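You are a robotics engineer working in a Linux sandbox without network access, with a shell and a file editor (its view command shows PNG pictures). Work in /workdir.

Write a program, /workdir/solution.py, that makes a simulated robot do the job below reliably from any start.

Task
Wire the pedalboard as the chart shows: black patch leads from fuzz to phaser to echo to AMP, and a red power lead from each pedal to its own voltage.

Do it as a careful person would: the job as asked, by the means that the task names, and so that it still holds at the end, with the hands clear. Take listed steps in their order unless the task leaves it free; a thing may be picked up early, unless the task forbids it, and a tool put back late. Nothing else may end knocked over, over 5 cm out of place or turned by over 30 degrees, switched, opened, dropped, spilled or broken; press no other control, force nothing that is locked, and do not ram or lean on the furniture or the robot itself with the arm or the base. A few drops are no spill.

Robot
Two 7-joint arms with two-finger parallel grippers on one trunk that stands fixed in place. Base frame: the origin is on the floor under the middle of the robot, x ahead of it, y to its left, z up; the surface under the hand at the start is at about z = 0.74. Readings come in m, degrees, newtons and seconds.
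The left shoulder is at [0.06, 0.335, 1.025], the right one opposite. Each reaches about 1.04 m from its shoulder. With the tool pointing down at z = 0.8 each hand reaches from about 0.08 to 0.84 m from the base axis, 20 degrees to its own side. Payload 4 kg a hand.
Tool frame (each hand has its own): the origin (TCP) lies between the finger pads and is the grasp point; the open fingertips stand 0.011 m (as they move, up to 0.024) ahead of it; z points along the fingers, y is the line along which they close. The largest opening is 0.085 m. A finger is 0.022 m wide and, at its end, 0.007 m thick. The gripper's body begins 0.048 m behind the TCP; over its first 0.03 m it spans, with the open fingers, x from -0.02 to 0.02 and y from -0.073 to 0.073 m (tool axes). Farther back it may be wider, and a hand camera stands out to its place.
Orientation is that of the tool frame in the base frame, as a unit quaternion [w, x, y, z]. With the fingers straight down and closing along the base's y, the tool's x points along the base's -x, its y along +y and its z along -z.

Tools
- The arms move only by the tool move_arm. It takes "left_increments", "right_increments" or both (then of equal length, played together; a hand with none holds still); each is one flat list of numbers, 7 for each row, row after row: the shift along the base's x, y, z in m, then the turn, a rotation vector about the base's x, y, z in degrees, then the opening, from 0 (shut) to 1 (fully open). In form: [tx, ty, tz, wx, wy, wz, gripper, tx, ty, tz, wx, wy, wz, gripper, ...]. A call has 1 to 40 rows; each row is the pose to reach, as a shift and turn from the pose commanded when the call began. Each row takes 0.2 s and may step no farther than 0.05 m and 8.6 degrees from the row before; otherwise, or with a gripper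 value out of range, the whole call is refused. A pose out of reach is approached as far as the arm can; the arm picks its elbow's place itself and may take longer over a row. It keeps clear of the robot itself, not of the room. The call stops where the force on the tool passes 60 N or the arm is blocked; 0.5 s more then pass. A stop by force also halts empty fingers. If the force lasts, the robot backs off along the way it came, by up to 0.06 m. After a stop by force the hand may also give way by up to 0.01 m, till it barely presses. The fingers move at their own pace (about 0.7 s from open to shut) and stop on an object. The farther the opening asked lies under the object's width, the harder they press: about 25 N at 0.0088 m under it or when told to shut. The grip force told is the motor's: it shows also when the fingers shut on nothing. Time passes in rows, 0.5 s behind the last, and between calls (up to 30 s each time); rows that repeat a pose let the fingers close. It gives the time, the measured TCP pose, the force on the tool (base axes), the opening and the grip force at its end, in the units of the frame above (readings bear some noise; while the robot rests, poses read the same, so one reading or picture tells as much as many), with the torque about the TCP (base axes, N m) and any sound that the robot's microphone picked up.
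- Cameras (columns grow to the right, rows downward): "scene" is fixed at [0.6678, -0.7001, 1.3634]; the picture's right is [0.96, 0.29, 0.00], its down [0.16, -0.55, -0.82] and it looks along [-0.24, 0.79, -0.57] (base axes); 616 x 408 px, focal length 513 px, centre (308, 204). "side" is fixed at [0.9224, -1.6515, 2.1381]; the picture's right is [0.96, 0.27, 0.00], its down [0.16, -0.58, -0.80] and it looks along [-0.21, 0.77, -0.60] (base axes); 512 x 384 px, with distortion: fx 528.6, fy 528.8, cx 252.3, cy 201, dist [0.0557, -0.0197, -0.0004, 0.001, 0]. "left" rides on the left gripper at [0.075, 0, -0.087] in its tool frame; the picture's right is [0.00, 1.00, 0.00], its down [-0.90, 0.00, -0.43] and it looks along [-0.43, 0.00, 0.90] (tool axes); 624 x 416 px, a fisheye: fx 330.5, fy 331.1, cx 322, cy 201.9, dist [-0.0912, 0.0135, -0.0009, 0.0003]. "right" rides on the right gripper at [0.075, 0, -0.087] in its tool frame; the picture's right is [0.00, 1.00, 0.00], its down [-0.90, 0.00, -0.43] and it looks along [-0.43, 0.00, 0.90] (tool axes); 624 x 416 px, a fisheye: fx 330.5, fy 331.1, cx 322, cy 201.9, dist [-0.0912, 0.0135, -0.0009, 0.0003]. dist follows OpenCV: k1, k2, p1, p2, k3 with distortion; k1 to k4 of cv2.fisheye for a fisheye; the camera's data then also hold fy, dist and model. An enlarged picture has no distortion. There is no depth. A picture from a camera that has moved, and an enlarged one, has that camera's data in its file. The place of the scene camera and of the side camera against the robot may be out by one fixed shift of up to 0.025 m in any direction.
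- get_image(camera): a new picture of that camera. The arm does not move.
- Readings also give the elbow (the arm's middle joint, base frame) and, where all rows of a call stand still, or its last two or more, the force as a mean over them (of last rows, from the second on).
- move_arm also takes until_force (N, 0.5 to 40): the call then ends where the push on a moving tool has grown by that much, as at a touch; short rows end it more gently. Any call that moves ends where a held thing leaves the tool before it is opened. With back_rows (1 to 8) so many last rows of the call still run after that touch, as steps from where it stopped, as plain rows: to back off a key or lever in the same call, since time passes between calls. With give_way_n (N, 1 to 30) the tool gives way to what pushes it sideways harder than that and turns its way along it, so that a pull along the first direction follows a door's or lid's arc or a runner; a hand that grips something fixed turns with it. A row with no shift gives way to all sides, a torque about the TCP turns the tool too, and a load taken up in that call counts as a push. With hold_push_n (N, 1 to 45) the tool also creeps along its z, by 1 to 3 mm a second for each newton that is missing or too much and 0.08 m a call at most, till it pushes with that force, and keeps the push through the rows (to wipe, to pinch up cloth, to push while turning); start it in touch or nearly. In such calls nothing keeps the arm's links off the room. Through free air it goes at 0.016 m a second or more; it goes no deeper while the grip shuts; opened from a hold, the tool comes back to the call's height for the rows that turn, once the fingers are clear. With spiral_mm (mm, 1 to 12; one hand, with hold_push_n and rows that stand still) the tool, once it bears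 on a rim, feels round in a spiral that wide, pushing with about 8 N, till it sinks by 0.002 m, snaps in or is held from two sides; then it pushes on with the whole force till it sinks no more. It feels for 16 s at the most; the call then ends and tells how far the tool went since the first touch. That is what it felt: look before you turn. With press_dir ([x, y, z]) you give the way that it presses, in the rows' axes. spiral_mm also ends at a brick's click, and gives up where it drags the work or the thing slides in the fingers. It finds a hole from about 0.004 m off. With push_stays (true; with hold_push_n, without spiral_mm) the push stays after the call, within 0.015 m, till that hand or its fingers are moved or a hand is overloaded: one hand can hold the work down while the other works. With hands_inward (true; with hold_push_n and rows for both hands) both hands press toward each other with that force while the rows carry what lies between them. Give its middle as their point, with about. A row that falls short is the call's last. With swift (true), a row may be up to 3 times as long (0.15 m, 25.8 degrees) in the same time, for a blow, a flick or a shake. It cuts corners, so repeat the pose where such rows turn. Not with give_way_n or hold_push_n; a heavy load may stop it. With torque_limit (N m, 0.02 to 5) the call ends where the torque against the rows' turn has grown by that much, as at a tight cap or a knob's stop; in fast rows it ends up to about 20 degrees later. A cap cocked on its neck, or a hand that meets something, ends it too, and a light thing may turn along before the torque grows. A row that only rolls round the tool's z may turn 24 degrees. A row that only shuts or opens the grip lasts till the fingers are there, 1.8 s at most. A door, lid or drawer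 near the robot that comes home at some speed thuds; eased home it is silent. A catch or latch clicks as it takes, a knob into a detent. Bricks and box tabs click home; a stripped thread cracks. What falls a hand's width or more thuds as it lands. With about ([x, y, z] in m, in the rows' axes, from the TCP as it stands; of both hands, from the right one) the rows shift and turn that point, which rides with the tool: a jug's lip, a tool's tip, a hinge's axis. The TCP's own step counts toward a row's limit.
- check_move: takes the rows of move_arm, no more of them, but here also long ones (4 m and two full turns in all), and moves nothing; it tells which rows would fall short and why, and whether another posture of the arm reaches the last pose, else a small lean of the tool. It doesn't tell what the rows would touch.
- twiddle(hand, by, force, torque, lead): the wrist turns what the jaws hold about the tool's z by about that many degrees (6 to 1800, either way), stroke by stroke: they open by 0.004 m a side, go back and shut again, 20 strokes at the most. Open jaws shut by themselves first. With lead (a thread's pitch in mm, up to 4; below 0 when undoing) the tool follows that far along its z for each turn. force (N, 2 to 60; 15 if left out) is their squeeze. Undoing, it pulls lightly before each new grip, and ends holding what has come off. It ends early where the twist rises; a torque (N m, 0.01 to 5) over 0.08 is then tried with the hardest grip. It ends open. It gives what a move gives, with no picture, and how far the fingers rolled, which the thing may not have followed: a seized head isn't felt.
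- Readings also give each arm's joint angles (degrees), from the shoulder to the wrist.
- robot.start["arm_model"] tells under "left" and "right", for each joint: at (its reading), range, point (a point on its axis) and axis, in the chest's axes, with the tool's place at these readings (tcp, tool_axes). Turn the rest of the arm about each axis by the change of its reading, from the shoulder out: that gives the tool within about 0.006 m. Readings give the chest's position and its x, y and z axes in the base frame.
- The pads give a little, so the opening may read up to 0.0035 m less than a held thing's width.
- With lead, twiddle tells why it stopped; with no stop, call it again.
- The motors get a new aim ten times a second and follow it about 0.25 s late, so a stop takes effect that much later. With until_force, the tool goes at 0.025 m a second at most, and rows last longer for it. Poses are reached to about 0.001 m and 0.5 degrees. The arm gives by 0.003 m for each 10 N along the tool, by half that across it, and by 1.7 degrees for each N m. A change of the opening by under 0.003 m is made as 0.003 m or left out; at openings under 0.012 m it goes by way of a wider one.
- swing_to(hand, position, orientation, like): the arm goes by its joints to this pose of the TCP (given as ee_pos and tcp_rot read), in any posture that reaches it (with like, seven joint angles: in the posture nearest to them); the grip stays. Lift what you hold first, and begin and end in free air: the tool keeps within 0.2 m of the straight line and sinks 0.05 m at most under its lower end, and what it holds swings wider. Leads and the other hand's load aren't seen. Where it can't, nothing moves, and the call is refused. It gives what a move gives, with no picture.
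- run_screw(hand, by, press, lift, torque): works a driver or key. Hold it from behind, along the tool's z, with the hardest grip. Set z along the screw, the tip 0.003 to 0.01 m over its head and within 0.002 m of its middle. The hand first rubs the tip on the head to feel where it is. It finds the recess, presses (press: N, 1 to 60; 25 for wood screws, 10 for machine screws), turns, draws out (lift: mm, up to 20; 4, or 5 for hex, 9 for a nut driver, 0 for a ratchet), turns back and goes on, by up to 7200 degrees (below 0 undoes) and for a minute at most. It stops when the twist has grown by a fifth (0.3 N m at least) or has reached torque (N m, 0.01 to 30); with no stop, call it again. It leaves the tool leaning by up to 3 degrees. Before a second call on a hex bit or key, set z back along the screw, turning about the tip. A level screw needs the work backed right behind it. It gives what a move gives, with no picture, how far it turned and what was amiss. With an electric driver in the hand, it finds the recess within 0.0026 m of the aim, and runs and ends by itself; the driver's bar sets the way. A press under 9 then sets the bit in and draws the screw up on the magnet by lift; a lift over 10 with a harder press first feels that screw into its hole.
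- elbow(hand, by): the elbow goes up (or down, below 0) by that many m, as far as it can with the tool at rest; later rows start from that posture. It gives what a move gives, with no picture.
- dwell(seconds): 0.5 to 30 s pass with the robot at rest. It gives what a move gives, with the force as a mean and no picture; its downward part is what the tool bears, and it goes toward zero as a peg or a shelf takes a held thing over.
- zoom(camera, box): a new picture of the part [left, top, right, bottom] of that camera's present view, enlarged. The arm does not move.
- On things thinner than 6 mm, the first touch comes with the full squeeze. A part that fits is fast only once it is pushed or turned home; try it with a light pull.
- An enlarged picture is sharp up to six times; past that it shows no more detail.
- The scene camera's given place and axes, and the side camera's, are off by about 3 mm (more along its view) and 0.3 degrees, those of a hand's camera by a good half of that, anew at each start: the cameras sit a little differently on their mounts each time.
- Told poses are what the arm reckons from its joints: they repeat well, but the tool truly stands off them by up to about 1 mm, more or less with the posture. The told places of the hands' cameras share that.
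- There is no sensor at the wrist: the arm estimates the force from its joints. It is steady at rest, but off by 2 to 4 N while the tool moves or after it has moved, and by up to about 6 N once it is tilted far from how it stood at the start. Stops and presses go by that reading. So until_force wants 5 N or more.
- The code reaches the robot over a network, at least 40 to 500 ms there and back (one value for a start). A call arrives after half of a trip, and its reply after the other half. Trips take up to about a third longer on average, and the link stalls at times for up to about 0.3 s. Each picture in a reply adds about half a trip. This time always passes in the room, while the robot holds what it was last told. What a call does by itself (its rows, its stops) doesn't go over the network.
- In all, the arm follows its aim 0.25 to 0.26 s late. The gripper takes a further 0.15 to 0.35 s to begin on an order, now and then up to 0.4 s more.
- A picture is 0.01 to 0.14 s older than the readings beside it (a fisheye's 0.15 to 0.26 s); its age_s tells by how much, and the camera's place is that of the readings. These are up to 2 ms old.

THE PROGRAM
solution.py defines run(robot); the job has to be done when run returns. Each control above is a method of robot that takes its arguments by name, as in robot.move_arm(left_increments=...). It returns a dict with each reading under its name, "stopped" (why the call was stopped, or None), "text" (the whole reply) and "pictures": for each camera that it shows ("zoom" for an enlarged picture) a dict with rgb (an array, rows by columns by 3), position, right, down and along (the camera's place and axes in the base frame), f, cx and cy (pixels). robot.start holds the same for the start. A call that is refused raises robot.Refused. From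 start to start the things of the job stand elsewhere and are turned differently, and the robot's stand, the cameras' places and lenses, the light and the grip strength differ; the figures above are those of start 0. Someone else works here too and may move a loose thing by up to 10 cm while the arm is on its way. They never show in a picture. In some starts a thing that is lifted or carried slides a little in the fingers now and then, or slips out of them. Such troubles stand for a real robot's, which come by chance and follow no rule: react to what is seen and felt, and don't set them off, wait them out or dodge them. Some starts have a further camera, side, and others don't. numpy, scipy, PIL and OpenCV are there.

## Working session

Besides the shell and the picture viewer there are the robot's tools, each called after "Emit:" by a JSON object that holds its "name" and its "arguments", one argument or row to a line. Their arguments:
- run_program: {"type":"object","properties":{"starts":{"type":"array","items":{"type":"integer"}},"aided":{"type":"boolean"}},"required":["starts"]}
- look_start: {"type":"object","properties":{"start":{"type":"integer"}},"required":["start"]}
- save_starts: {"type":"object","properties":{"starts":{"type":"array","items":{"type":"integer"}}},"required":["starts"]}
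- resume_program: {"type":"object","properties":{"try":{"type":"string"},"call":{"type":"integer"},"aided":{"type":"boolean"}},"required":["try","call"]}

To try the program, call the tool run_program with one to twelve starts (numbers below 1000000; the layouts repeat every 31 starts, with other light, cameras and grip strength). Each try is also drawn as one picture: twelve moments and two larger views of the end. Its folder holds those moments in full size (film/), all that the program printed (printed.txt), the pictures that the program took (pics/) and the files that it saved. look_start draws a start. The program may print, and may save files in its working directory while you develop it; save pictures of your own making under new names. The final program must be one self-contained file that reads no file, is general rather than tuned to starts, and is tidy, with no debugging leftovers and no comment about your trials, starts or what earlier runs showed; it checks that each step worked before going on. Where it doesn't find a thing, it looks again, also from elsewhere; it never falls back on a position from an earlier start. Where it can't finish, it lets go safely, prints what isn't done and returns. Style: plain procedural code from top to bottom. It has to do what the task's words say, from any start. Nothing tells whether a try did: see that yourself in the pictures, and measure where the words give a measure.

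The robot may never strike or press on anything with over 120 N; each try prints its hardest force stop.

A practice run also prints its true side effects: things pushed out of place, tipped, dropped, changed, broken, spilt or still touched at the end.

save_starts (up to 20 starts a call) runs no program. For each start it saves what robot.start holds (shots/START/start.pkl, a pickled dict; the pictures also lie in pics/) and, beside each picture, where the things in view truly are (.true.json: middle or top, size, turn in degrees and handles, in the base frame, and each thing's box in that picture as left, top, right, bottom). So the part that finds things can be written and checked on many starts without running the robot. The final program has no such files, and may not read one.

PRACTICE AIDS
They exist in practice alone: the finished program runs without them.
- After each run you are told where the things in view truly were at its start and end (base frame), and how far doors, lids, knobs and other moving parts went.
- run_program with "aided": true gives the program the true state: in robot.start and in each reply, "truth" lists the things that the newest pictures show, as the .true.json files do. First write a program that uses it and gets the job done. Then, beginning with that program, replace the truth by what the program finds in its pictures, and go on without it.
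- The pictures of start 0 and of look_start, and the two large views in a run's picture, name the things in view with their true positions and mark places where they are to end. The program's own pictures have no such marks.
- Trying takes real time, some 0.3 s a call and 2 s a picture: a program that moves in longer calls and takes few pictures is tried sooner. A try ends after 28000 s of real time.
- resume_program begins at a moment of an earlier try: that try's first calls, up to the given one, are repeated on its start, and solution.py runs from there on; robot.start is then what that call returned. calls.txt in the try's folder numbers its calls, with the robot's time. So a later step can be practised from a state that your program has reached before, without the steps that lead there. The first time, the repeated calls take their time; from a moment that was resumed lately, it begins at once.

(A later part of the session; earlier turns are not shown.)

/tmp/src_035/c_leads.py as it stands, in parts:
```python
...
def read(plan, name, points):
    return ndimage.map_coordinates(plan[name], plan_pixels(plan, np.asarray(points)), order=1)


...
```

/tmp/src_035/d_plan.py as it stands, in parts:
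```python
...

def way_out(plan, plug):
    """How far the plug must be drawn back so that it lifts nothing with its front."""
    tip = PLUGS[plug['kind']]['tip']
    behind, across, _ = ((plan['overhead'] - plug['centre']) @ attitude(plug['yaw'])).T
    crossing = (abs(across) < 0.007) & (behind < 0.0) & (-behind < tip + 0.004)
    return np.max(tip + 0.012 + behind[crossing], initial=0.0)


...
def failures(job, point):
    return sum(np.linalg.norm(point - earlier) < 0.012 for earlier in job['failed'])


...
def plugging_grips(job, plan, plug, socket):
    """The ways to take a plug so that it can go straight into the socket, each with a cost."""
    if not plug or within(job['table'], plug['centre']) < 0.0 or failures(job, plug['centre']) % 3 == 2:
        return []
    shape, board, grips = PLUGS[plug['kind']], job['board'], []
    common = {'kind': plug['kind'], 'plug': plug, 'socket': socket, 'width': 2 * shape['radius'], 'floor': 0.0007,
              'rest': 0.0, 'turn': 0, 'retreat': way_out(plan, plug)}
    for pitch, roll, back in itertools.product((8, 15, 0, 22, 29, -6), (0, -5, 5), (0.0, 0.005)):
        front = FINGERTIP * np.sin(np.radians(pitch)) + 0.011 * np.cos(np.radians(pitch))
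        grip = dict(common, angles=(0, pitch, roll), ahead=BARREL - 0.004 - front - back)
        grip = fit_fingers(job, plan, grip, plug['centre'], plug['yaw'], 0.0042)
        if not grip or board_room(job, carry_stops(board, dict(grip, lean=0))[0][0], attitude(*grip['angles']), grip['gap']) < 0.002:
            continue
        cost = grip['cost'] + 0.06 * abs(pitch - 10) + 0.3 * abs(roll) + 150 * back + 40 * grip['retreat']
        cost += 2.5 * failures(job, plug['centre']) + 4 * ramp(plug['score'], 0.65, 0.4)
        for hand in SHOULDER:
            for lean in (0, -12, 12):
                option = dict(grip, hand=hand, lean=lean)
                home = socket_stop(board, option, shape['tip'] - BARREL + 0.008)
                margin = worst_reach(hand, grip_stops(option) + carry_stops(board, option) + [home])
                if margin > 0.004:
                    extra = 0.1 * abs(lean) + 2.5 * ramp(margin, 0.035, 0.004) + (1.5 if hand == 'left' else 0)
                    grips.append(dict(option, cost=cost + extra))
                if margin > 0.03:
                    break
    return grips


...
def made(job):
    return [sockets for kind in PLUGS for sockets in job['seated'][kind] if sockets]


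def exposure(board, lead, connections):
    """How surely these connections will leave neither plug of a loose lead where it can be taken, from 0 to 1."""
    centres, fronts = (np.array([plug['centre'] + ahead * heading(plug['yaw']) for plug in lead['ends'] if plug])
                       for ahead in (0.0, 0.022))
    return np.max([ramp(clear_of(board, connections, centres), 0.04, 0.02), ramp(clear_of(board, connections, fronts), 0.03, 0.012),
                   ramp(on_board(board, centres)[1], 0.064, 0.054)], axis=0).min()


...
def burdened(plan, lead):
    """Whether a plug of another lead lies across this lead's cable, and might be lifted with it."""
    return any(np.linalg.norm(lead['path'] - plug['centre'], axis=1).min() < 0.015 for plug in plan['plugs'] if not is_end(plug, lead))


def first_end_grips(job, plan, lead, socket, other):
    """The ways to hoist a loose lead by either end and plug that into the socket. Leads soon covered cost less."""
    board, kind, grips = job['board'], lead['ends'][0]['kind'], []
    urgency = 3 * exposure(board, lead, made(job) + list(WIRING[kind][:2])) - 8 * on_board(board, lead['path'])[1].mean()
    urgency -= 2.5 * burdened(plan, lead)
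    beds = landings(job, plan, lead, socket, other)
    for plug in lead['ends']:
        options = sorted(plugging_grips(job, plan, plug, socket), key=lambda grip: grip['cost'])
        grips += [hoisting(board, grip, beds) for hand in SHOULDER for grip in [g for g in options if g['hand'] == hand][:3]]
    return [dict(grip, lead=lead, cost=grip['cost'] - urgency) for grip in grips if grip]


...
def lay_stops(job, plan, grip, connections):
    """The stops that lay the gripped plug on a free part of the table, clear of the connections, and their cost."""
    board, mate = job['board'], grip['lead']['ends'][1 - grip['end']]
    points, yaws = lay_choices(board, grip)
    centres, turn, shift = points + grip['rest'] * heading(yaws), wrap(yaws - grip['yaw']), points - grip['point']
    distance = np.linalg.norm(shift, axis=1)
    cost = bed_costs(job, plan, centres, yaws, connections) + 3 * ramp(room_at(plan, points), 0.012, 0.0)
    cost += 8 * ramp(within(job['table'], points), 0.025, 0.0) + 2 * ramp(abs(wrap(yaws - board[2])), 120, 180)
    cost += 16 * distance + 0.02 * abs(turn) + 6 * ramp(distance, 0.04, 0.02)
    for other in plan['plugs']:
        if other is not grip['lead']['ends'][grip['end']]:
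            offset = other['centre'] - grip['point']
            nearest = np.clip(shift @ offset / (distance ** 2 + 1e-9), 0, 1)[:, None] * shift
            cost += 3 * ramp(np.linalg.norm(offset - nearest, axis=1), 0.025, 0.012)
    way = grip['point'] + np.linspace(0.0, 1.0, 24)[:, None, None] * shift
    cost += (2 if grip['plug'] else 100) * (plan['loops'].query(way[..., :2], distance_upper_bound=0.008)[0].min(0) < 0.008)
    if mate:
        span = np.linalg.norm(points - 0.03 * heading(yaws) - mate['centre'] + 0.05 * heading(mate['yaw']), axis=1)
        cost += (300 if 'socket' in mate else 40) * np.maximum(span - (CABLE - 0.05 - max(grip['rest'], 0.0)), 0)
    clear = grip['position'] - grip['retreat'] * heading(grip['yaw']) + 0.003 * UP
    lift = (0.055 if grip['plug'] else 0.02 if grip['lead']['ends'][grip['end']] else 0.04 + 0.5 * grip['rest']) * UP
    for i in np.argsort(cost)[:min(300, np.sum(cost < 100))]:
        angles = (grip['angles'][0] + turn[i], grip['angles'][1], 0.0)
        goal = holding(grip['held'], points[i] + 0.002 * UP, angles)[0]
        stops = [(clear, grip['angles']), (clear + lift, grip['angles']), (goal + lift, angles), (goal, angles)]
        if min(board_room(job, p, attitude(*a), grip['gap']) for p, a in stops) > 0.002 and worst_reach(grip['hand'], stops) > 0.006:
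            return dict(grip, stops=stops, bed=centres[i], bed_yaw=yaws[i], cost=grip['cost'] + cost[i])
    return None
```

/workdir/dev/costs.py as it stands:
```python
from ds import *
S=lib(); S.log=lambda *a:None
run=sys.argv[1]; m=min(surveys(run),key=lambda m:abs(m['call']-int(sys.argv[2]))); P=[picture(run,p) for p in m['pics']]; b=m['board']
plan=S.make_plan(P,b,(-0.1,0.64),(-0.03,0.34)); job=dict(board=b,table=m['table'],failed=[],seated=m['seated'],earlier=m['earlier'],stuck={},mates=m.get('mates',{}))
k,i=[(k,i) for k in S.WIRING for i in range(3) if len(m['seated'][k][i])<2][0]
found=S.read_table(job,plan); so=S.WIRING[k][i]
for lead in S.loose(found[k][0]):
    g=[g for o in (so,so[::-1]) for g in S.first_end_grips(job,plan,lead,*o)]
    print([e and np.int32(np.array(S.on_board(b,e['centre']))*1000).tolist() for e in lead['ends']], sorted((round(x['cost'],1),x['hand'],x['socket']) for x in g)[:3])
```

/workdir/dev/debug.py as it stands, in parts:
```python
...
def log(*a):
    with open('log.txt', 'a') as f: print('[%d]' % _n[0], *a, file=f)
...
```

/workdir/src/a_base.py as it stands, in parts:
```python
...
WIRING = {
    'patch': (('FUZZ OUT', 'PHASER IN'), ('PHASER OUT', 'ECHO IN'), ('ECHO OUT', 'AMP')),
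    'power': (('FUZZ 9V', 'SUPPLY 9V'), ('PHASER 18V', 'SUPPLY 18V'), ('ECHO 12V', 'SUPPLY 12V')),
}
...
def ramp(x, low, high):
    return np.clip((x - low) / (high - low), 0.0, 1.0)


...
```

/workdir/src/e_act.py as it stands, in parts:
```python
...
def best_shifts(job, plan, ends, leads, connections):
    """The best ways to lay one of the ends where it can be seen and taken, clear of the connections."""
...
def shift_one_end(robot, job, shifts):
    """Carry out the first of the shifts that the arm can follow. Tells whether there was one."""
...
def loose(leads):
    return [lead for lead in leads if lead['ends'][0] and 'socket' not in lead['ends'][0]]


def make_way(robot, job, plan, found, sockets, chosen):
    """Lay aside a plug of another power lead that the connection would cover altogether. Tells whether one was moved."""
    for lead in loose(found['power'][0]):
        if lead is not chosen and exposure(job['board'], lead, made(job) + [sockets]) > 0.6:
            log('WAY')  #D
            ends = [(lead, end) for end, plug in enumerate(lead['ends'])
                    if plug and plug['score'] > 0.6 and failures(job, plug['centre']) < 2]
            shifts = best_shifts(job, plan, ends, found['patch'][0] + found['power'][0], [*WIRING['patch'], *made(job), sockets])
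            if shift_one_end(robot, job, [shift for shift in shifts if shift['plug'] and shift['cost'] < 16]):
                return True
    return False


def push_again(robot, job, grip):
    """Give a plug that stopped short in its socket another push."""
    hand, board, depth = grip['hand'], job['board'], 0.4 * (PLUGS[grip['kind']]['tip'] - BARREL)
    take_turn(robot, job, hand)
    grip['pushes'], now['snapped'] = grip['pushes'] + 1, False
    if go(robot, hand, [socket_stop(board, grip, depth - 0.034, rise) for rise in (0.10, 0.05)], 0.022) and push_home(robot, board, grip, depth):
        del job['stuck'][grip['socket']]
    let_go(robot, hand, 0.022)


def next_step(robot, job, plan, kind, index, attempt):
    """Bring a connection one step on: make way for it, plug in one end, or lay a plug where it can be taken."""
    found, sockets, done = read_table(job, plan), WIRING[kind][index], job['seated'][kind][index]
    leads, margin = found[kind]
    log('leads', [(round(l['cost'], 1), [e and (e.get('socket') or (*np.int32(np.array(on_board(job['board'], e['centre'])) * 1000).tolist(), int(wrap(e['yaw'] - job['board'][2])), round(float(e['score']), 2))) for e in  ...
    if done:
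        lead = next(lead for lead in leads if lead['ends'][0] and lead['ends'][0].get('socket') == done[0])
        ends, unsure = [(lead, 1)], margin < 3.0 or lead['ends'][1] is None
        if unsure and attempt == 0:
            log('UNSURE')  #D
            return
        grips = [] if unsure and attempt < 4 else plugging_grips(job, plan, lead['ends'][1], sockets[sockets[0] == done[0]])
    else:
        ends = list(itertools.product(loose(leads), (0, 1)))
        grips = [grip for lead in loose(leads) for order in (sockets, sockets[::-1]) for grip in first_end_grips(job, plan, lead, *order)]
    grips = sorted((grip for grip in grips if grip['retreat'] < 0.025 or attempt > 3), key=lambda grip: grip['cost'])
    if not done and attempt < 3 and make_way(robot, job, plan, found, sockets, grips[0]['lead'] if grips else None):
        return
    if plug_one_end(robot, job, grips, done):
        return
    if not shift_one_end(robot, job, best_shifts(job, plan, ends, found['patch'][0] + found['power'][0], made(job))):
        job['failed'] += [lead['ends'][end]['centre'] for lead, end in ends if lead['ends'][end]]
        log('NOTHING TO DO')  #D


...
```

```bash
cd /workdir; python3 - <<'EOF'
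p='src/e_act.py'; s=open(p).read()
old=s[s.index("def make_way("):s.index("def push_again(")]
new='''def make_way(robot, job, plan, found, sockets, grips):
    """Lay aside a plug of a loose lead that the connection would cover altogether. Tells whether one was moved.

    Left alone are the lead of the first grip, which is used now, and patch leads that can be taken as they lie."""
    leads = found['patch'][0] + found['power'][0]
    spared = [grip['lead'] for k, grip in enumerate(grips) if k == 0 or grip['kind'] == 'patch']
    for lead in loose(leads):
        if not any(lead is other for other in spared) and exposure(job['board'], lead, made(job) + [sockets]) > 0.6:
            log('WAY')  #D
            ends = [(lead, end) for end, plug in enumerate(lead['ends'])
                    if plug and plug['score'] > 0.6 and failures(job, plug['centre']) < 2]
            shifts = best_shifts(job, plan, ends, leads, [*WIRING['patch'], *made(job), sockets])
            if shift_one_end(robot, job, [s for s in shifts if s['cost'] < 16 and (s['plug'] or pinned(plan, lead))]):
                return True
    return False


'''
s=s.replace(old,new)
s=s.replace("make_way(robot, job, plan, found, sockets, grips[0]['lead'] if grips else None)","make_way(robot, job, plan, found, sockets, grips)")
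open(p,'w').write(s)
p='src/d_plan.py'; s=open(p).read()
s=s.replace('''def way_out(plan, plug):''','''def pinned(plan, lead):
    """Whether a loose lead runs under a finished loop."""
    return 'socket' not in lead['ends'][0] and plan['loops'].query(lead['path'][:, :2])[0].min() < 0.005


def way_out(plan, plug):''')
s=s.replace('''    cost += (2 if grip['plug'] else 100) * (plan['loops'].query(way[..., :2], distance_upper_bound=0.008)[0].min(0) < 0.008)
''','''    crossing = plan['loops'].query(way[..., :2], distance_upper_bound=0.008)[0].min(0) < 0.008
    cost += crossing * (2 + 8 * pinned(plan, grip['lead']) if grip['plug'] else 100)
''')
s=s.replace('''        cost += 2.5 * failures(job, plug['centre']) + 4 * ramp(plug['score'], 0.65, 0.4)
''','''        cost += 2.5 * failures(job, plug['centre']) + 4 * ramp(plug['score'], 0.65, 0.4)
        cost += 1.5 * ramp(plan['loops'].query(plug['centre'][:2])[0], 0.032, 0.018)
''')
open(p,'w').write(s)
EOF
dev/build.sh; cd dev; python3 dry.py 035_start2015 87 103:1 035_start2035 329 035_start2036 394 034_start1263 188 033_start36 162 034_start1259 202 035_start2043 163 035_start2036 164
```

```text
1541 solution.py
035_start2015 87 patch 1
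   WAY
   SHIFT right [219  84] [-56.   0.   0.] -0.029 to [191 127] -103 1.7
   7.7 s
035_start2015 103 patch 1
   WAY
   SHIFT right [220  84] [-56.   0.   0.] -0.029 to [215 199] -103 2.9
   7.2 s
035_start2035 329 power 1
   WAY
   try right PHASER 18V [335 204] (8, 0) 0 gap 0.022 retreat 0.0 2.6 (array([330, 179], dtype=int32), -90, 0.0)
   5.7 s
035_start2036 394 power 2
   try right SUPPLY 12V [388 129] (15, 0) 0 gap 0.022 retreat 0.0 2.2 (array([460, 199], dtype=int32), -90, 0.0)
   5.0 s
034_start1263 188 patch 2
   WAY
   SHIFT right [345  34] [101.   0. -20.] 0.004 to [300  86] 100 12.8
   6.9 s
033_start36 162 patch 2
   WAY
   SHIFT right [411 107] [133.   0.   0.] 0.004 to [252 169] 86 6.3
   6.4 s
034_start1259 202 patch 2
   WAY
   SHIFT right [336  38] [148.   0. -15.] 0.012 to [268  72] 81 9.9
   7.8 s
035_start2043 163 patch 2
   WAY
   SHIFT right [442  75] [134.   0.   0.] 0.012 to [472 158] 91 2.7
   7.4 s
035_start2036 164 patch 2
   WAY
   SHIFT right [341  46] [122.   0.  -9.] 0.004 to [264  73] 76 9.0
   8.2 s
```

View /tmp/a.png

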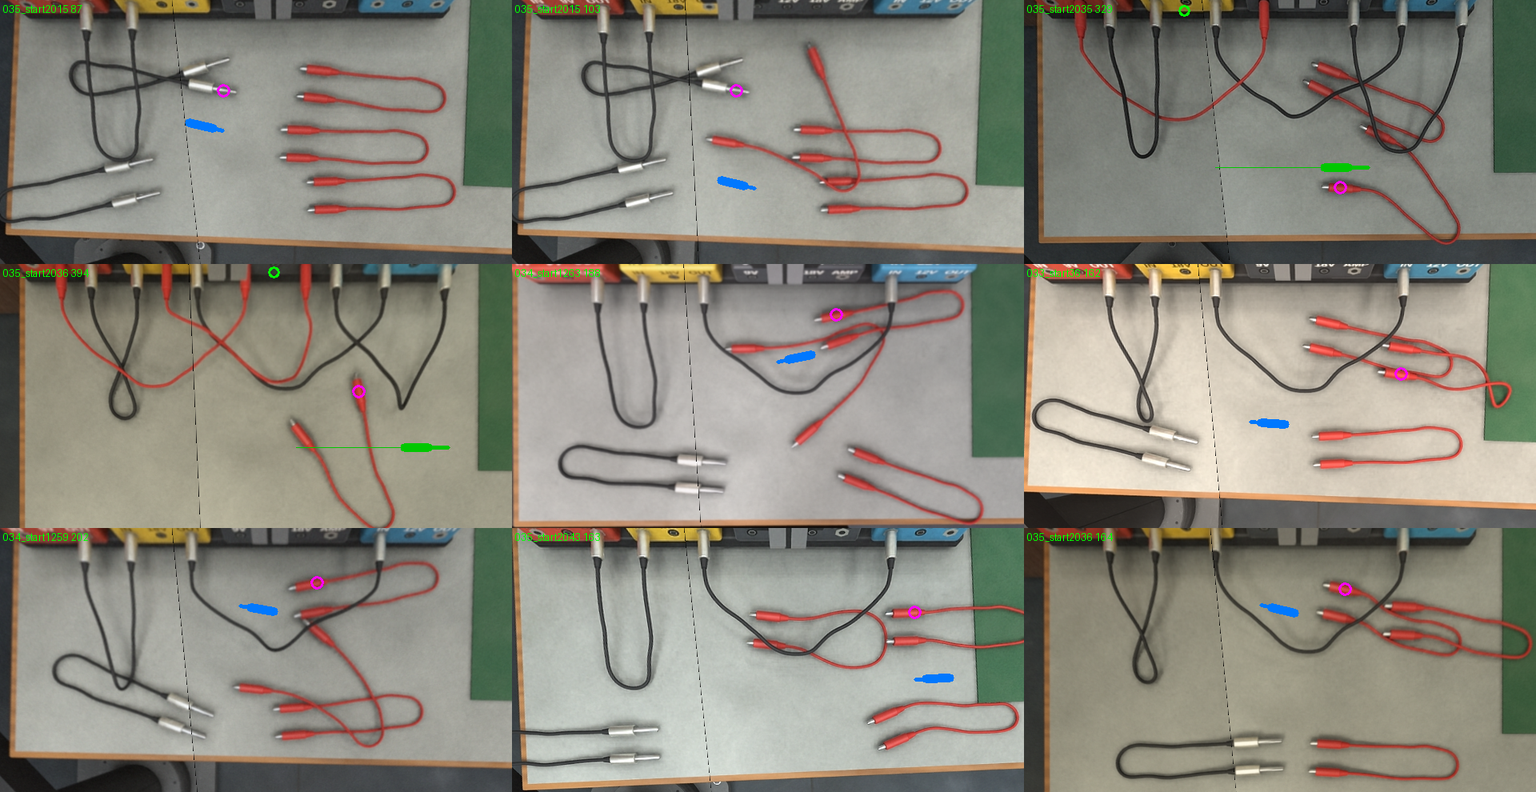

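```bash
cd /workdir; python3 - <<'EOF'
p='src/d_plan.py'; s=open(p).read()
old=s[s.index("def pinned("):s.index("def way_out(")]
new='''def pinned(plan, lead):
    """Whether a loose lead runs under more than one finished loop, so that a plug of it can't be carried over them."""
    under = plan['loops'].query(lead['path'][:, :2])[0] < 0.006
    return 'socket' not in lead['ends'][0] and np.sum(under[1:] & ~under[:-1]) > 2


'''
s=s.replace(old,new)
s=s.replace("[0], 0.032, 0.018)","[0], 0.05, 0.02)")
open(p,'w').write(s)
EOF
dev/build.sh; cd dev; python3 costs.py 035_start2035 272;  python3 costs.py 035_start2035 329; python3 costs.py 035_start2036 394; grep -E "leads|SHIFT|down|gap|close" ../runs/035_start2035/log.txt | awk -F'[][]' '$2>=329 && $2<=356' | cut -c1-200
```

```text
1542 solution.py
[[275, 171], [225, 44]] [(np.float64(1.7), 'right', 'FUZZ 9V'), (np.float64(1.7), 'right', 'SUPPLY 9V'), (np.float64(1.9), 'right', 'FUZZ 9V')]
[[336, 204], [381, 137]] [(np.float64(2.7), 'right', 'FUZZ 9V'), (np.float64(2.7), 'right', 'SUPPLY 9V'), (np.float64(2.9), 'right', 'FUZZ 9V')]
[[310, 81], [324, 49]] []
[[310, 81], [321, 58]] [(np.float64(3.9), 'right', 'PHASER 18V'), (np.float64(3.9), 'right', 'SUPPLY 18V'), (np.float64(4.4), 'right', 'PHASER 18V')]
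[[382, 137], [335, 204]] [(np.float64(2.6), 'right', 'PHASER 18V'), (np.float64(2.6), 'right', 'SUPPLY 18V'), (np.float64(2.9), 'right', 'PHASER 18V')]
[[388, 129], [316, 183]] [(np.float64(2.2), 'right', 'SUPPLY 12V'), (np.float64(2.7), 'right', 'ECHO 12V'), (np.float64(2.7), 'right', 'SUPPLY 12V')]
[329] leads [(6.0, ['FUZZ 9V', 'SUPPLY 9V']), (-15.2, [(310, 81, 62, 0.88), (321, 58, 69, 0.95)]), (-11.2, [(382, 137, 65, 0.68), (335, 204, 86, 1.0)])] 50.0
[329] SHIFT right [325  59] [114.   0. -15.] 0.004 to [348 168] 69 9.8
[332] close look [1.1 0.7 0. ] 0.4 0.72 0.95
[334] down [1.5 0.5 4. ] [1.1, -0.6, 5.2] None
[335] gap 0.0 16.1 [-0.3, -0.1, 9.8]
[340] leads [(4.9, ['FUZZ 9V', 'SUPPLY 9V']), (-11.9, [(311, 80, 65, 0.85), (322, 57, 70, 0.97)]), (2.7, [(336, 205, 85, 0.98), None])] 50.0
[340] SHIFT right [315  82] [110.  30.   0.] 0.004 to [252 192] 65 8.2
[344] close look [-1.3  0.7  0. ] -2.2 0.48 0.85
[346] down [ 0.1 -0.6  0.1] [-0.3, 2.8, 2.4] None
[347] gap 0.0109 25.7 [-0.3, 2.7, 2.2]
[356] leads [(7.1, ['FUZZ 9V', 'SUPPLY 9V']), (-1.3, [(321, 56, 56, 0.98), (305, 82, 53, 0.64)]), (1.2, [(336, 205, 87, 1.0), None])] 50.0
[356] try right PHASER 18V [336 205] (8, 0) 0 gap 0.022 retreat 0.0 2.4 (array([270, 189], dtype=int32), -90, 0.0)
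```

```bash
cd /workdir; python3 - <<'EOF'
p='src/d_plan.py'; s=open(p).read()
s=s.replace("""    urgency -= 2.5 * burdened(plan, lead)
""","""    urgency += 3 * exposure(board, lead, made(job) + [(socket, other)]) * (kind == 'power') - 2.5 * burdened(plan, lead)
""")
open(p,'w').write(s)
EOF
dev/build.sh; cd dev; python3 dry.py 035_start2035 272 329 035_start2036 394 164 034_start1263 188 285 034_start1259 202
```

```text
1542 solution.py
035_start2035 272 power 0
   try right FUZZ 9V [275 171] (8, 0) 0 gap 0.022 retreat 0.0 1.7 (array([189, 180], dtype=int32), -90, 0.0)
   7.2 s
035_start2035 329 power 1
   try right PHASER 18V [321  58] (22, -5) 0 gap 0.0185 retreat 0.0 0.9 (array([260, 169], dtype=int32), -90, 0.0)
   6.3 s
035_start2036 394 power 2
   try right SUPPLY 12V [316 183] (15, 0) 0 gap 0.022 retreat 0.0 2.0 (array([460, 199], dtype=int32), -90, 0.0)
   5.8 s
035_start2036 164 patch 2
   WAY
   SHIFT right [348  48] [122.   0.  -9.] 0.012 to [364 191] 76 5.4
   8.5 s
034_start1263 188 patch 2
   WAY
   SHIFT right [345  34] [101.   0. -20.] 0.004 to [300  86] 100 12.8
   7.6 s
034_start1263 285 power 0
   WAY
   try right FUZZ 9V [307 182] (8, 0) 0 gap 0.022 retreat 0.0 2.9 (array([100, 219], dtype=int32), -120, 0.0)
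   7.4 s
034_start1259 202 patch 2
   WAY
   SHIFT right [328  40] [148.   0. -15.] 0.004 to [192 134] 101 6.0
   8.9 s
```

Emit:
{"name": "run_program", "arguments": {
  "starts": [3100,3120,3121,3103,3112,3123,3119,3104,3105,3107,3110,3114]
}}

```text
start 3100: the program ran to its end; ended at 1116 s after 434 calls; force stops 0; side effects: none; picture: runs/036_start3100/film.png
truly, at the start (base frame, m): patch lead middle [0.26, 0.07, 0.743]; patch plug middle [0.342, -0.002, 0.746], turned -122.0 degrees; patch plug middle [0.36, 0.028, 0.746], turned 59.0 degrees; patch lead middle [0.4, 0.041, 0.743]; patch plug middle [0.425, -0.066, 0.746], turned -157.0 degrees; patch plug middle [0.458, -0.051, 0.746], turned -157.0 degrees; patch lead middle [0.432, 0.113, 0.747]; patch plug middle [0.504, 0.031, 0.746], turned -136.0 degrees; patch plug middle [0.515, 0.054, 0.748], turned -134.0 degrees; power lead middle [0.593, -0.231, 0.743]; power plug middle [0.508, -0.181, 0.745], turned 49.0 degrees; power plug middle [0.531, -0.155, 0.745], turned 49.0 degrees; power lead middle [0.607, -0.166, 0.743]; power plug middle [0.526, -0.11, 0.745], turned 45.0 degrees; power plug middle [0.551, -0.085, 0.745], turned 45.0 degrees; power lead middle [0.67, -0.131, 0.743]
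truly, at the end (base frame, m): patch lead middle [0.637, -0.128, 0.772]; patch plug middle [0.751, -0.095, 0.786], turned -31.0 degrees; patch plug middle [0.662, -0.011, 0.786], turned -41.0 degrees; patch lead middle [0.406, 0.083, 0.765]; patch plug middle [0.496, 0.142, 0.786], turned 136.0 degrees; patch plug middle [0.458, 0.177, 0.786], turned -34.0 degrees; patch lead middle [0.565, -0.039, 0.776]; patch plug middle [0.702, -0.048, 0.786], turned -46.0 degrees; patch plug middle [0.546, 0.095, 0.786], turned -41.0 degrees; power lead middle [0.508, -0.002, 0.779]; power plug middle [0.629, 0.004, 0.786], turned -50.0 degrees; power plug middle [0.514, 0.112, 0.786], turned -42.0 degrees; power lead middle [0.599, -0.085, 0.789]; power plug middle [0.719, -0.079, 0.786], turned -48.0 degrees; power plug middle [0.604, 0.028, 0.786], turned -42.0 degrees; power lead middle [0.451, 0.064, 0.777]
All six leads are connected.
{'SEATED': 12, 'SHIFT': 2} cpu 97

start 3120: the program ran to its end; ended at 1128 s after 462 calls; force stops 0; side effects: none; picture: runs/036_start3120/film.png
truly, at the start (base frame, m): patch lead middle [0.368, 0.063, 0.743]; patch plug middle [0.424, -0.03, 0.746], turned -139.0 degrees; patch plug middle [0.451, -0.007, 0.746], turned -140.0 degrees; patch lead middle [0.395, 0.109, 0.743]; patch plug middle [0.465, 0.026, 0.746], turned -131.0 degrees; patch plug middle [0.488, 0.053, 0.746], turned -131.0 degrees; patch lead middle [0.404, 0.182, 0.743]; patch plug middle [0.486, 0.11, 0.746], turned -122.0 degrees; patch plug middle [0.504, 0.14, 0.746], turned -123.0 degrees; power lead middle [0.656, -0.203, 0.743]; power plug middle [0.595, -0.132, 0.745], turned 42.0 degrees; power plug middle [0.621,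 -0.109, 0.745], turned -137.0 degrees; power lead middle [0.66, 0.02, 0.746]; power plug middle [0.567, 0.045, 0.745], turned 69.0 degrees; power plug middle [0.58, 0.078, 0.745], turned -111.0 degrees; power lead middle [0.659, -0.098, 0.743]
truly, at the end (base frame, m): patch lead middle [0.664, -0.09, 0.782]; patch plug middle [0.693, 0.02, 0.786], turned 135.0 degrees; patch plug middle [0.78, -0.067, 0.786], turned -45.0 degrees; patch lead middle [0.596, -0.006, 0.769]; patch plug middle [0.732, -0.019, 0.786], turned 130.0 degrees; patch plug middle [0.582, 0.13, 0.786], turned 3.0 degrees; patch lead middle [0.444, 0.12, 0.781]; patch plug middle [0.497, 0.216, 0.786], turned -23.0 degrees; patch plug middle [0.533, 0.178, 0.786], turned -46.0 degrees; power lead middle [0.625, -0.051, 0.774]; power plug middle [0.637, 0.06, 0.786], turned 166.0 degrees; power plug middle [0.748, -0.051, 0.787], turned -38.0 degrees; power lead middle [0.543, 0.034, 0.765]; power plug middle [0.551, 0.147, 0.786], turned 141.0 degrees; power plug middle [0.661, 0.036, 0.786], turned -45.0 degrees; power lead middle [0.49, 0.105, 0.764]
All six leads are connected.
{'SEATED': 12, 'SHIFT': 2, 'BOOT': 1} cpu 107

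start 3121: the program ran to its end; ended at 1182 s after 500 calls; force stops 0; side effects: none; picture: runs/036_start3121/film.png
truly, at the start (base frame, m): patch lead middle [0.372, 0.03, 0.743]; patch plug middle [0.44, -0.055, 0.746], turned -132.0 degrees; patch plug middle [0.464, -0.029, 0.746], turned -132.0 degrees; patch lead middle [0.429, 0.096, 0.743]; patch plug middle [0.49, 0.006, 0.746], turned -137.0 degrees; patch plug middle [0.516, 0.03, 0.746], turned -137.0 degrees; patch lead middle [0.501, 0.174, 0.743]; patch plug middle [0.555, 0.08, 0.746], turned -141.0 degrees; patch plug middle [0.582, 0.102, 0.746], turned -141.0 degrees; power lead middle [0.58, -0.181, 0.743]; power plug middle [0.502, -0.12, 0.745], turned 42.0 degrees; power plug middle [0.528, -0.097, 0.745], turned 42.0 degrees; power lead middle [0.757, -0.132, 0.744]; power plug middle [0.688, -0.065, 0.745], turned 42.0 degrees; power plug middle [0.715, -0.041, 0.745], turned 41.0 degrees; power lead middle [0.701, -0.067, 0.742]
truly, at the end (base frame, m): patch lead middle [0.689, -0.067, 0.78]; patch plug middle [0.712, 0.052, 0.786], turned -40.0 degrees; patch plug middle [0.799, -0.034, 0.786], turned -46.0 degrees; patch lead middle [0.62, 0.024, 0.78]; patch plug middle [0.602, 0.164, 0.786], turned 13.0 degrees; patch plug middle [0.75, 0.013, 0.786], turned -46.0 degrees; patch lead middle [0.466, 0.16, 0.765]; patch plug middle [0.517, 0.249, 0.786], turned 57.0 degrees; patch plug middle [0.554, 0.212, 0.786], turned -45.0 degrees; power lead middle [0.502, 0.137, 0.774]; power plug middle [0.485, 0.265, 0.786], turned -143.0 degrees; power plug middle [0.633, 0.118, 0.786], turned -48.0 degrees; power lead middle [0.646, -0.023, 0.787];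 power plug middle [0.657, 0.093, 0.786], turned -58.0 degrees; power plug middle [0.767, -0.018, 0.786], turned -53.0 degrees; power lead middle [0.593, 0.054, 0.786]
All six leads are connected.
{'SEATED': 12, 'SHIFT': 7} cpu 121

start 3103: the program ran to its end; ended at 1082 s after 471 calls; force stops 0; side effects: none; picture: runs/036_start3103/film.png
truly, at the start (base frame, m): patch lead middle [0.261, -0.162, 0.743]; patch plug middle [0.222, -0.264, 0.746], turned 168.0 degrees; patch plug middle [0.257, -0.271, 0.746], turned 168.0 degrees; patch lead middle [0.321, -0.18, 0.743]; patch plug middle [0.302, -0.287, 0.746], turned 179.0 degrees; patch plug middle [0.337, -0.288, 0.746], turned 179.0 degrees; patch lead middle [0.443, -0.203, 0.743]; patch plug middle [0.411, -0.307, 0.746], turned 172.0 degrees; patch plug middle [0.446, -0.312, 0.746], turned 172.0 degrees; power lead middle [0.216, -0.51, 0.743]; power plug middle [0.211, -0.411, 0.745], turned -7.0 degrees; power plug middle [0.246, -0.415, 0.745], turned -7.0 degrees; power lead middle [0.32, -0.526, 0.743]; power plug middle [0.285, -0.434, 0.745], turned 10.0 degrees; power plug middle [0.319, -0.427, 0.745], turned 10.0 degrees; power lead middle [0.462, -0.487, 0.743]
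truly, at the end (base frame, m): patch lead middle [0.382, -0.488, 0.775]; patch plug middle [0.483, -0.554, 0.786], turned 87.0 degrees; patch plug middle [0.486, -0.431, 0.786], turned 19.0 degrees; patch lead middle [0.406, -0.376, 0.776]; patch plug middle [0.492, -0.274, 0.786], turned -85.0 degrees; patch plug middle [0.483, -0.486, 0.786], turned -93.0 degrees; patch lead middle [0.395, -0.18, 0.766]; patch plug middle [0.495, -0.154, 0.786], turned -60.0 degrees; patch plug middle [0.494, -0.206, 0.786], turned -92.0 degrees; power lead middle [0.387, -0.44, 0.778]; power plug middle [0.479, -0.362, 0.787], turned 80.0 degrees; power plug middle [0.473, -0.519, 0.786], turned 89.0 degrees; power lead middle [0.411, -0.338, 0.769]; power plug middle [0.478, -0.397, 0.786], turned 88.0 degrees; power plug middle [0.483, -0.24, 0.786], turned 119.0 degrees; power lead middle [0.406, -0.219, 0.774]
All six leads are connected.
{'SEATED': 12, 'SHIFT': 1, 'UNSURE': 1} cpu 91

start 3112: the program ran to its end; ended at 1127 s after 464 calls; force stops 0; side effects: none; picture: runs/036_start3112/film.png
truly, at the start (base frame, m): patch lead middle [0.304, 0.091, 0.743]; patch plug middle [0.379, 0.012, 0.746], turned -127.0 degrees; patch plug middle [0.4, 0.039, 0.747], turned 14.0 degrees; patch lead middle [0.426, 0.052, 0.743]; patch plug middle [0.462, -0.052, 0.746], turned -141.0 degrees; patch plug middle [0.49, -0.03, 0.746], turned -141.0 degrees; patch lead middle [0.48, 0.112, 0.743]; patch plug middle [0.521, 0.012, 0.746], turned -149.0 degrees; patch plug middle [0.551, 0.03, 0.746], turned -149.0 degrees; power lead middle [0.618, -0.249, 0.743]; power plug middle [0.562, -0.168, 0.745], turned 24.0 degrees; power plug middle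 [0.593, -0.154, 0.745], turned -155.0 degrees; power lead middle [0.628, -0.157, 0.743]; power plug middle [0.558, -0.087, 0.745], turned 36.0 degrees; power plug middle [0.587, -0.067, 0.745], turned -144.0 degrees; power lead middle [0.668, -0.12, 0.743]
truly, at the end (base frame, m): patch lead middle [0.662, -0.125, 0.776]; patch plug middle [0.685, -0.011, 0.786], turned -42.0 degrees; patch plug middle [0.771, -0.099, 0.786], turned -46.0 degrees; patch lead middle [0.609, -0.015, 0.78]; patch plug middle [0.574, 0.101, 0.786], turned -59.0 degrees; patch plug middle [0.723, -0.05, 0.786], turned -32.0 degrees; patch lead middle [0.44, 0.093, 0.771]; patch plug middle [0.491, 0.187, 0.786], turned -40.0 degrees; patch plug middle [0.527, 0.15, 0.786], turned -46.0 degrees; power lead middle [0.477, 0.075, 0.778]; power plug middle [0.461, 0.205, 0.786], turned -43.0 degrees; power plug middle [0.606, 0.055, 0.786], turned -47.0 degrees; power lead middle [0.534, 0.002, 0.772]; power plug middle [0.544, 0.119, 0.786], turned -46.0 degrees; power plug middle [0.653, 0.005, 0.786], turned -46.0 degrees; power lead middle [0.617, -0.077, 0.793]
All six leads are connected.
{'SEATED': 12, 'SHIFT': 3} cpu 108

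start 3123: the program ran to its end; ended at 1051 s after 481 calls; force stops 0; side effects: none; picture: runs/036_start3123/film.png
truly, at the start (base frame, m): patch lead middle [0.259, -0.158, 0.743]; patch plug middle [0.232, -0.264, 0.746], turned 175.0 degrees; patch plug middle [0.267, -0.267, 0.746], turned 175.0 degrees; patch lead middle [0.317, -0.157, 0.743]; patch plug middle [0.3, -0.264, 0.746], turned -180.0 degrees; patch plug middle [0.335, -0.264, 0.746], turned -180.0 degrees; patch lead middle [0.466, -0.097, 0.743]; patch plug middle [0.413, -0.192, 0.746], turned 158.0 degrees; patch plug middle [0.446, -0.205, 0.746], turned 158.0 degrees; power lead middle [0.221, -0.559, 0.743]; power plug middle [0.239, -0.462, 0.745], turned -21.0 degrees; power plug middle [0.272, -0.475, 0.745], turned -21.0 degrees; power lead middle [0.404, -0.422, 0.743]; power plug middle [0.374, -0.328, 0.745], turned 8.0 degrees; power plug middle [0.408, -0.323, 0.745], turned 7.0 degrees; power lead middle [0.448, -0.534, 0.743]
truly, at the end (base frame, m): patch lead middle [0.374, -0.502, 0.766]; patch plug middle [0.474, -0.563, 0.786], turned 87.0 degrees; patch plug middle [0.476, -0.441, 0.786], turned -89.0 degrees; patch lead middle [0.4, -0.39, 0.769]; patch plug middle [0.476, -0.284, 0.786], turned -84.0 degrees; patch plug middle [0.476, -0.495, 0.786], turned -90.0 degrees; patch lead middle [0.371, -0.193, 0.769]; patch plug middle [0.476, -0.216, 0.786], turned -68.0 degrees; patch plug middle [0.476, -0.163, 0.786], turned -89.0 degrees; power lead middle [0.378, -0.451, 0.77]; power plug middle [0.466, -0.372, 0.786], turned 93.0 degrees; power plug middle [0.465, -0.529, 0.786], turned -131.0 degrees; power lead middle [0.394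, -0.233, 0.763]; power plug middle [0.467, -0.13, 0.786], turned -101.0 degrees; power plug middle [0.466, -0.338, 0.786], turned -92.0 degrees; power lead middle [0.38, -0.333, 0.78]
All six leads are connected.
{'SEATED': 12, 'SHIFT': 2} cpu 94

start 3119: the program ran to its end; ended at 1108 s after 476 calls; force stops 0; side effects: none; picture: runs/036_start3119/film.png
truly, at the start (base frame, m): patch lead middle [0.338, 0.054, 0.743]; patch plug middle [0.368, -0.05, 0.746], turned -155.0 degrees; patch plug middle [0.4, -0.035, 0.746], turned -155.0 degrees; patch lead middle [0.344, 0.179, 0.743]; patch plug middle [0.407, 0.09, 0.746], turned 45.0 degrees; patch plug middle [0.432, 0.115, 0.747], turned 158.0 degrees; patch lead middle [0.441, 0.093, 0.743]; patch plug middle [0.483, -0.008, 0.746], turned -148.0 degrees; patch plug middle [0.513, 0.011, 0.746], turned -148.0 degrees; power lead middle [0.552, -0.203, 0.743]; power plug middle [0.465, -0.155, 0.745], turned 51.0 degrees; power plug middle [0.487, -0.128, 0.745], turned 51.0 degrees; power lead middle [0.626, -0.182, 0.743]; power plug middle [0.548, -0.121, 0.745], turned 41.0 degrees; power plug middle [0.575, -0.098, 0.745], turned 41.0 degrees; power lead middle [0.679, -0.099, 0.743]
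truly, at the end (base frame, m): patch lead middle [0.628, -0.133, 0.778]; patch plug middle [0.648, -0.021, 0.786], turned -41.0 degrees; patch plug middle [0.736, -0.107, 0.786], turned -44.0 degrees; patch lead middle [0.55, -0.046, 0.776]; patch plug middle [0.534, 0.086, 0.786], turned 138.0 degrees; patch plug middle [0.688, -0.059, 0.786], turned -26.0 degrees; patch lead middle [0.393, 0.076, 0.777]; patch plug middle [0.486, 0.135, 0.786], turned 134.0 degrees; patch plug middle [0.448, 0.171, 0.786], turned 107.0 degrees; power lead middle [0.44, 0.059, 0.77]; power plug middle [0.417, 0.187, 0.786], turned 144.0 degrees; power plug middle [0.567, 0.042, 0.786], turned -43.0 degrees; power lead middle [0.497, -0.013, 0.774]; power plug middle [0.503, 0.104, 0.786], turned 137.0 degrees; power plug middle [0.616, -0.005, 0.786], turned -45.0 degrees; power lead middle [0.604, -0.104, 0.773]
All six leads are connected.
{'SEATED': 12, 'SHIFT': 4} cpu 108

start 3104: the program ran to its end; ended at 1040 s after 490 calls; force stops 0; side effects: none; picture: runs/036_start3104/film.png
truly, at the start (base frame, m): patch lead middle [0.263, -0.125, 0.743]; patch plug middle [0.227, -0.228, 0.746], turned 169.0 degrees; patch plug middle [0.262, -0.234, 0.746], turned 170.0 degrees; patch lead middle [0.313, -0.162, 0.743]; patch plug middle [0.301, -0.27, 0.746], turned -177.0 degrees; patch plug middle [0.336, -0.267, 0.746], turned -177.0 degrees; patch lead middle [0.426, -0.188, 0.743]; patch plug middle [0.417, -0.297, 0.746], turned -175.0 degrees; patch plug middle [0.452, -0.294, 0.746], turned -175.0 degrees; power lead middle [0.222, -0.581, 0.743]; power plug middle [0.236, -0.484, 0.745], turned -19.0 degrees; power plug middle [0.27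, -0.495, 0.745], turned -19.0 degrees; power lead middle [0.333, -0.457, 0.745]; power plug middle [0.272, -0.377, 0.745], turned 27.0 degrees; power plug middle [0.304, -0.364, 0.745], turned 25.0 degrees; power lead middle [0.393, -0.51, 0.744]
truly, at the end (base frame, m): patch lead middle [0.371, -0.489, 0.768]; patch plug middle [0.472, -0.552, 0.786], turned 88.0 degrees; patch plug middle [0.473, -0.429, 0.786], turned -85.0 degrees; patch lead middle [0.391, -0.374, 0.775]; patch plug middle [0.476, -0.273, 0.786], turned 90.0 degrees; patch plug middle [0.474, -0.484, 0.786], turned 63.0 degrees; patch lead middle [0.376, -0.184, 0.771]; patch plug middle [0.478, -0.153, 0.786], turned -64.0 degrees; patch plug middle [0.478, -0.204, 0.786], turned -91.0 degrees; power lead middle [0.378, -0.315, 0.775]; power plug middle [0.468, -0.238, 0.786], turned 89.0 degrees; power plug middle [0.465, -0.395, 0.786], turned -95.0 degrees; power lead middle [0.377, -0.44, 0.777]; power plug middle [0.466, -0.361, 0.786], turned 89.0 degrees; power plug middle [0.463, -0.518, 0.786], turned -93.0 degrees; power lead middle [0.39, -0.225, 0.78]
All six leads are connected.
{'SEATED': 12, 'SHIFT': 2} cpu 94

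start 3105: the program ran to its end; ended at 1857 s after 720 calls; force stops 0; side effects: ped power0 a is still touched; picture: runs/036_start3105/film.png
truly, at the start (base frame, m): patch lead middle [0.303, 0.006, 0.743]; patch plug middle [0.345, -0.095, 0.746], turned -148.0 degrees; patch plug middle [0.374, -0.076, 0.746], turned 43.0 degrees; patch lead middle [0.391, -0.053, 0.743]; patch plug middle [0.45, -0.146, 0.746], turned -131.0 degrees; patch plug middle [0.473, -0.12, 0.746], turned -132.0 degrees; patch lead middle [0.402, 0.061, 0.743]; patch plug middle [0.473, -0.02, 0.746], turned -129.0 degrees; patch plug middle [0.496, 0.007, 0.746], turned -130.0 degrees; power lead middle [0.582, -0.288, 0.743]; power plug middle [0.496, -0.239, 0.745], turned 50.0 degrees; power plug middle [0.519, -0.213, 0.745], turned 50.0 degrees; power lead middle [0.69, -0.278, 0.754]; power plug middle [0.631, -0.212, 0.745], turned 38.0 degrees; power plug middle [0.657, -0.191, 0.745], turned -142.0 degrees; power lead middle [0.653, -0.197, 0.743]
truly, at the end (base frame, m): patch lead middle [0.55, -0.268, 0.783]; patch plug middle [0.509, -0.144, 0.789], turned -37.0 degrees; patch plug middle [0.678, -0.272, 0.791], turned -37.0 degrees; patch lead middle [0.479, -0.122, 0.824]; patch plug middle [0.545, -0.202, 0.752], turned 179.0 degrees; patch plug middle [0.454, -0.103, 0.788], turned -39.0 degrees; patch lead middle [0.452, -0.063, 0.807]; patch plug middle [0.413, -0.071, 0.787], turned -39.0 degrees; patch plug middle [0.53, 0.066, 0.747], turned 151.0 degrees; power lead middle [0.53, -0.332, 0.706]; power plug middle [0.594, -0.231, 0.787], turned 139.0 degrees; power plug middle [0.515, -0.339, 0.567], turned -166.0 degrees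; power lead middle [0.442, -0.165, 0.78]; power plug middle [0.381, -0.058, 0.787], turned -36.0 degrees; power plug middle [0.546, -0.185, 0.79], turned 141.0 degrees; power lead middle [0.577, -0.296, 0.75]
ne 1239, in insert
    depth += press(robot, hand, centre, inward, full + 0.010, 14.0, 0.0)
             ~~~~~^^^^^^^^^^^^^^^^^^^^^^^^^^^^^^^^^^^^^^^^^^^^^^^^^^^^^^
  File "solution.py", line 1203, in press
    reply = nudge(robot, hand, shift, gap, rows=2, turn=turn)
  File "solution.py", line 190, in nudge
    return note(robot.move_arm(**{hand + '_increments': flat}))
                ~~~~~~~~~~~~~~^^^^^^^^^^^^^^^^^^^^^^^^^^^^^^^^
  File "solution.py", line 1530, in f
    if _n[0] > 720: raise RuntimeError("call cap")
                    ^^^^^^^^^^^^^^^^^^^^^^^^^^^^^^
RuntimeError: call cap

{'SEATED': 6, 'FAILED': 12, 'SHIFT': 18, 'NOTHING': 2} cpu 242

start 3107: the program ran to its end; ended at 1037 s after 440 calls; force stops 0; side effects: none; picture: runs/036_start3107/film.png
truly, at the start (base frame, m): patch lead middle [0.326, 0.09, 0.743]; patch plug middle [0.38, -0.004, 0.746], turned -141.0 degrees; patch plug middle [0.407, 0.018, 0.746], turned -141.0 degrees; patch lead middle [0.351, 0.177, 0.743]; patch plug middle [0.409, 0.085, 0.746], turned -138.0 degrees; patch plug middle [0.435, 0.108, 0.746], turned 42.0 degrees; patch lead middle [0.508, 0.179, 0.743]; patch plug middle [0.547, 0.077, 0.746], turned -150.0 degrees; patch plug middle [0.577, 0.094, 0.746], turned -150.0 degrees; power lead middle [0.535, -0.063, 0.743]; power plug middle [0.483, 0.018, 0.745], turned 28.0 degrees; power plug middle [0.514, 0.035, 0.745], turned -151.0 degrees; power lead middle [0.657, -0.138, 0.743]; power plug middle [0.575, -0.083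, 0.745], turned 46.0 degrees; power plug middle [0.599, -0.058, 0.745], turned 46.0 degrees; power lead middle [0.738, -0.109, 0.742]
truly, at the end (base frame, m): patch lead middle [0.607, 0.007, 0.769]; patch plug middle [0.743, -0.002, 0.786], turned 125.0 degrees; patch plug middle [0.589, 0.143, 0.786], turned -39.0 degrees; patch lead middle [0.684, -0.084, 0.776]; patch plug middle [0.703, 0.036, 0.786], turned 18.0 degrees; patch plug middle [0.793, -0.048, 0.786], turned -44.0 degrees; patch lead middle [0.451, 0.128, 0.773]; patch plug middle [0.5, 0.224, 0.786], turned -41.0 degrees; patch plug middle [0.538, 0.189, 0.786], turned -44.0 degrees; power lead middle [0.557, 0.038, 0.78]; power plug middle [0.671, 0.051, 0.786], turned 136.0 degrees; power plug middle [0.556, 0.158, 0.786], turned -49.0 degrees; power lead middle [0.642, -0.044, 0.78]; power plug middle [0.647, 0.075, 0.786], turned 144.0 degrees; power plug middle [0.761, -0.033, 0.786], turned -44.0 degrees; power lead middle [0.489, 0.119, 0.786]
All six leads are connected.
{'SEATED': 12, 'SHIFT': 2} cpu 95

start 3110: the program ran to its end; ended at 1397 s after 573 calls; force stops 0; side effects: none; picture: runs/036_start3110/film.png
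truly, at the start (base frame, m): patch lead middle [0.262, -0.151, 0.743]; patch plug middle [0.218, -0.251, 0.746], turned 166.0 degrees; patch plug middle [0.252, -0.259, 0.746], turned 166.0 degrees; patch lead middle [0.325, -0.137, 0.743]; patch plug middle [0.302, -0.244, 0.746], turned 177.0 degrees; patch plug middle [0.337, -0.245, 0.746], turned 177.0 degrees; patch lead middle [0.385, -0.116, 0.743]; patch plug middle [0.368, -0.223, 0.746], turned 180.0 degrees; patch plug middle [0.403, -0.223, 0.746], turned 180.0 degrees; power lead middle [0.254, -0.462, 0.743]; power plug middle [0.215, -0.372, 0.745], turned 13.0 degrees; power plug middle [0.249, -0.364, 0.745], turned 13.0 degrees; power lead middle [0.333, -0.443, 0.743]; power plug middle [0.301, -0.351, 0.745], turned 11.0 degrees; power plug middle [0.335, -0.344, 0.745], turned -169.0 degrees; power lead middle [0.402, -0.498, 0.742]
truly, at the end (base frame, m): patch lead middle [0.337, -0.451, 0.77]; patch plug middle [0.431, -0.395, 0.786], turned 91.0 degrees; patch plug middle [0.432, -0.517, 0.786], turned 84.0 degrees; patch lead middle [0.366, -0.347, 0.766]; patch plug middle [0.43, -0.238, 0.786], turned 89.0 degrees; patch plug middle [0.432, -0.449, 0.786], turned 77.0 degrees; patch lead middle [0.324, -0.145, 0.767]; patch plug middle [0.429, -0.169, 0.786], turned -84.0 degrees; patch plug middle [0.429, -0.117, 0.786], turned -88.0 degrees; power lead middle [0.333, -0.413, 0.781]; power plug middle [0.421, -0.326, 0.786], turned -95.0 degrees; power plug middle [0.421, -0.484, 0.787], turned -82.0 degrees; power lead middle [0.343, -0.189, 0.784]; power plug middle [0.421, -0.292, 0.786], turned 3.0 degrees; power plug middle [0.419, -0.084, 0.786], turned -108.0 degrees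; power lead middle [0.35, -0.285, 0.772]
All six leads are connected.
{'SEATED': 12, 'FAILED': 1, 'SHIFT': 4} cpu 126

start 3114: the program ran to its end; ended at 1034 s after 434 calls; force stops 0; side effects: none; picture: runs/036_start3114/film.png
truly, at the start (base frame, m): patch lead middle [0.337, 0.071, 0.743]; patch plug middle [0.401, -0.018, 0.746], turned -135.0 degrees; patch plug middle [0.425, 0.007, 0.746], turned -135.0 degrees; patch lead middle [0.362, 0.116, 0.743]; patch plug middle [0.44, 0.04, 0.746], turned -125.0 degrees; patch plug middle [0.46, 0.069, 0.746], turned -125.0 degrees; patch lead middle [0.444, 0.18, 0.743]; patch plug middle [0.513, 0.095, 0.746], turned -132.0 degrees; patch plug middle [0.536, 0.121, 0.746], turned -132.0 degrees; power lead middle [0.64, -0.206, 0.743]; power plug middle [0.565, -0.158, 0.745], turned 66.0 degrees; power plug middle [0.579, -0.126, 0.745], turned -114.0 degrees; power lead middle [0.595, -0.07, 0.743]; power plug middle [0.51, -0.019, 0.745], turned 49.0 degrees; power plug middle [0.533, 0.007, 0.745], turned 49.0 degrees; power lead middle [0.68, -0.071, 0.743]
truly, at the end (base frame, m): patch lead middle [0.672, -0.051, 0.765]; patch plug middle [0.783, -0.011, 0.786], turned 117.0 degrees; patch plug middle [0.687, 0.066, 0.786], turned -37.0 degrees; patch lead middle [0.592, 0.032, 0.769]; patch plug middle [0.73, 0.032, 0.786], turned 126.0 degrees; patch plug middle [0.564, 0.164, 0.786], turned -31.0 degrees; patch lead middle [0.43, 0.143, 0.767]; patch plug middle [0.47, 0.239, 0.786], turned -33.0 degrees; patch plug middle [0.511, 0.207, 0.786], turned -38.0 degrees; power lead middle [0.636, -0.017, 0.771]; power plug middle [0.75, 0.002, 0.786], turned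 143.0 degrees; power plug middle [0.627, 0.099, 0.786], turned -41.0 degrees; power lead middle [0.537, 0.061, 0.769]; power plug middle [0.531, 0.177, 0.786], turned -40.0 degrees; power plug middle [0.653, 0.078, 0.786], turned -40.0 degrees; power lead middle [0.473, 0.125, 0.777]
All six leads are connected.
{'SEATED': 12, 'SHIFT': 1} cpu 94
```

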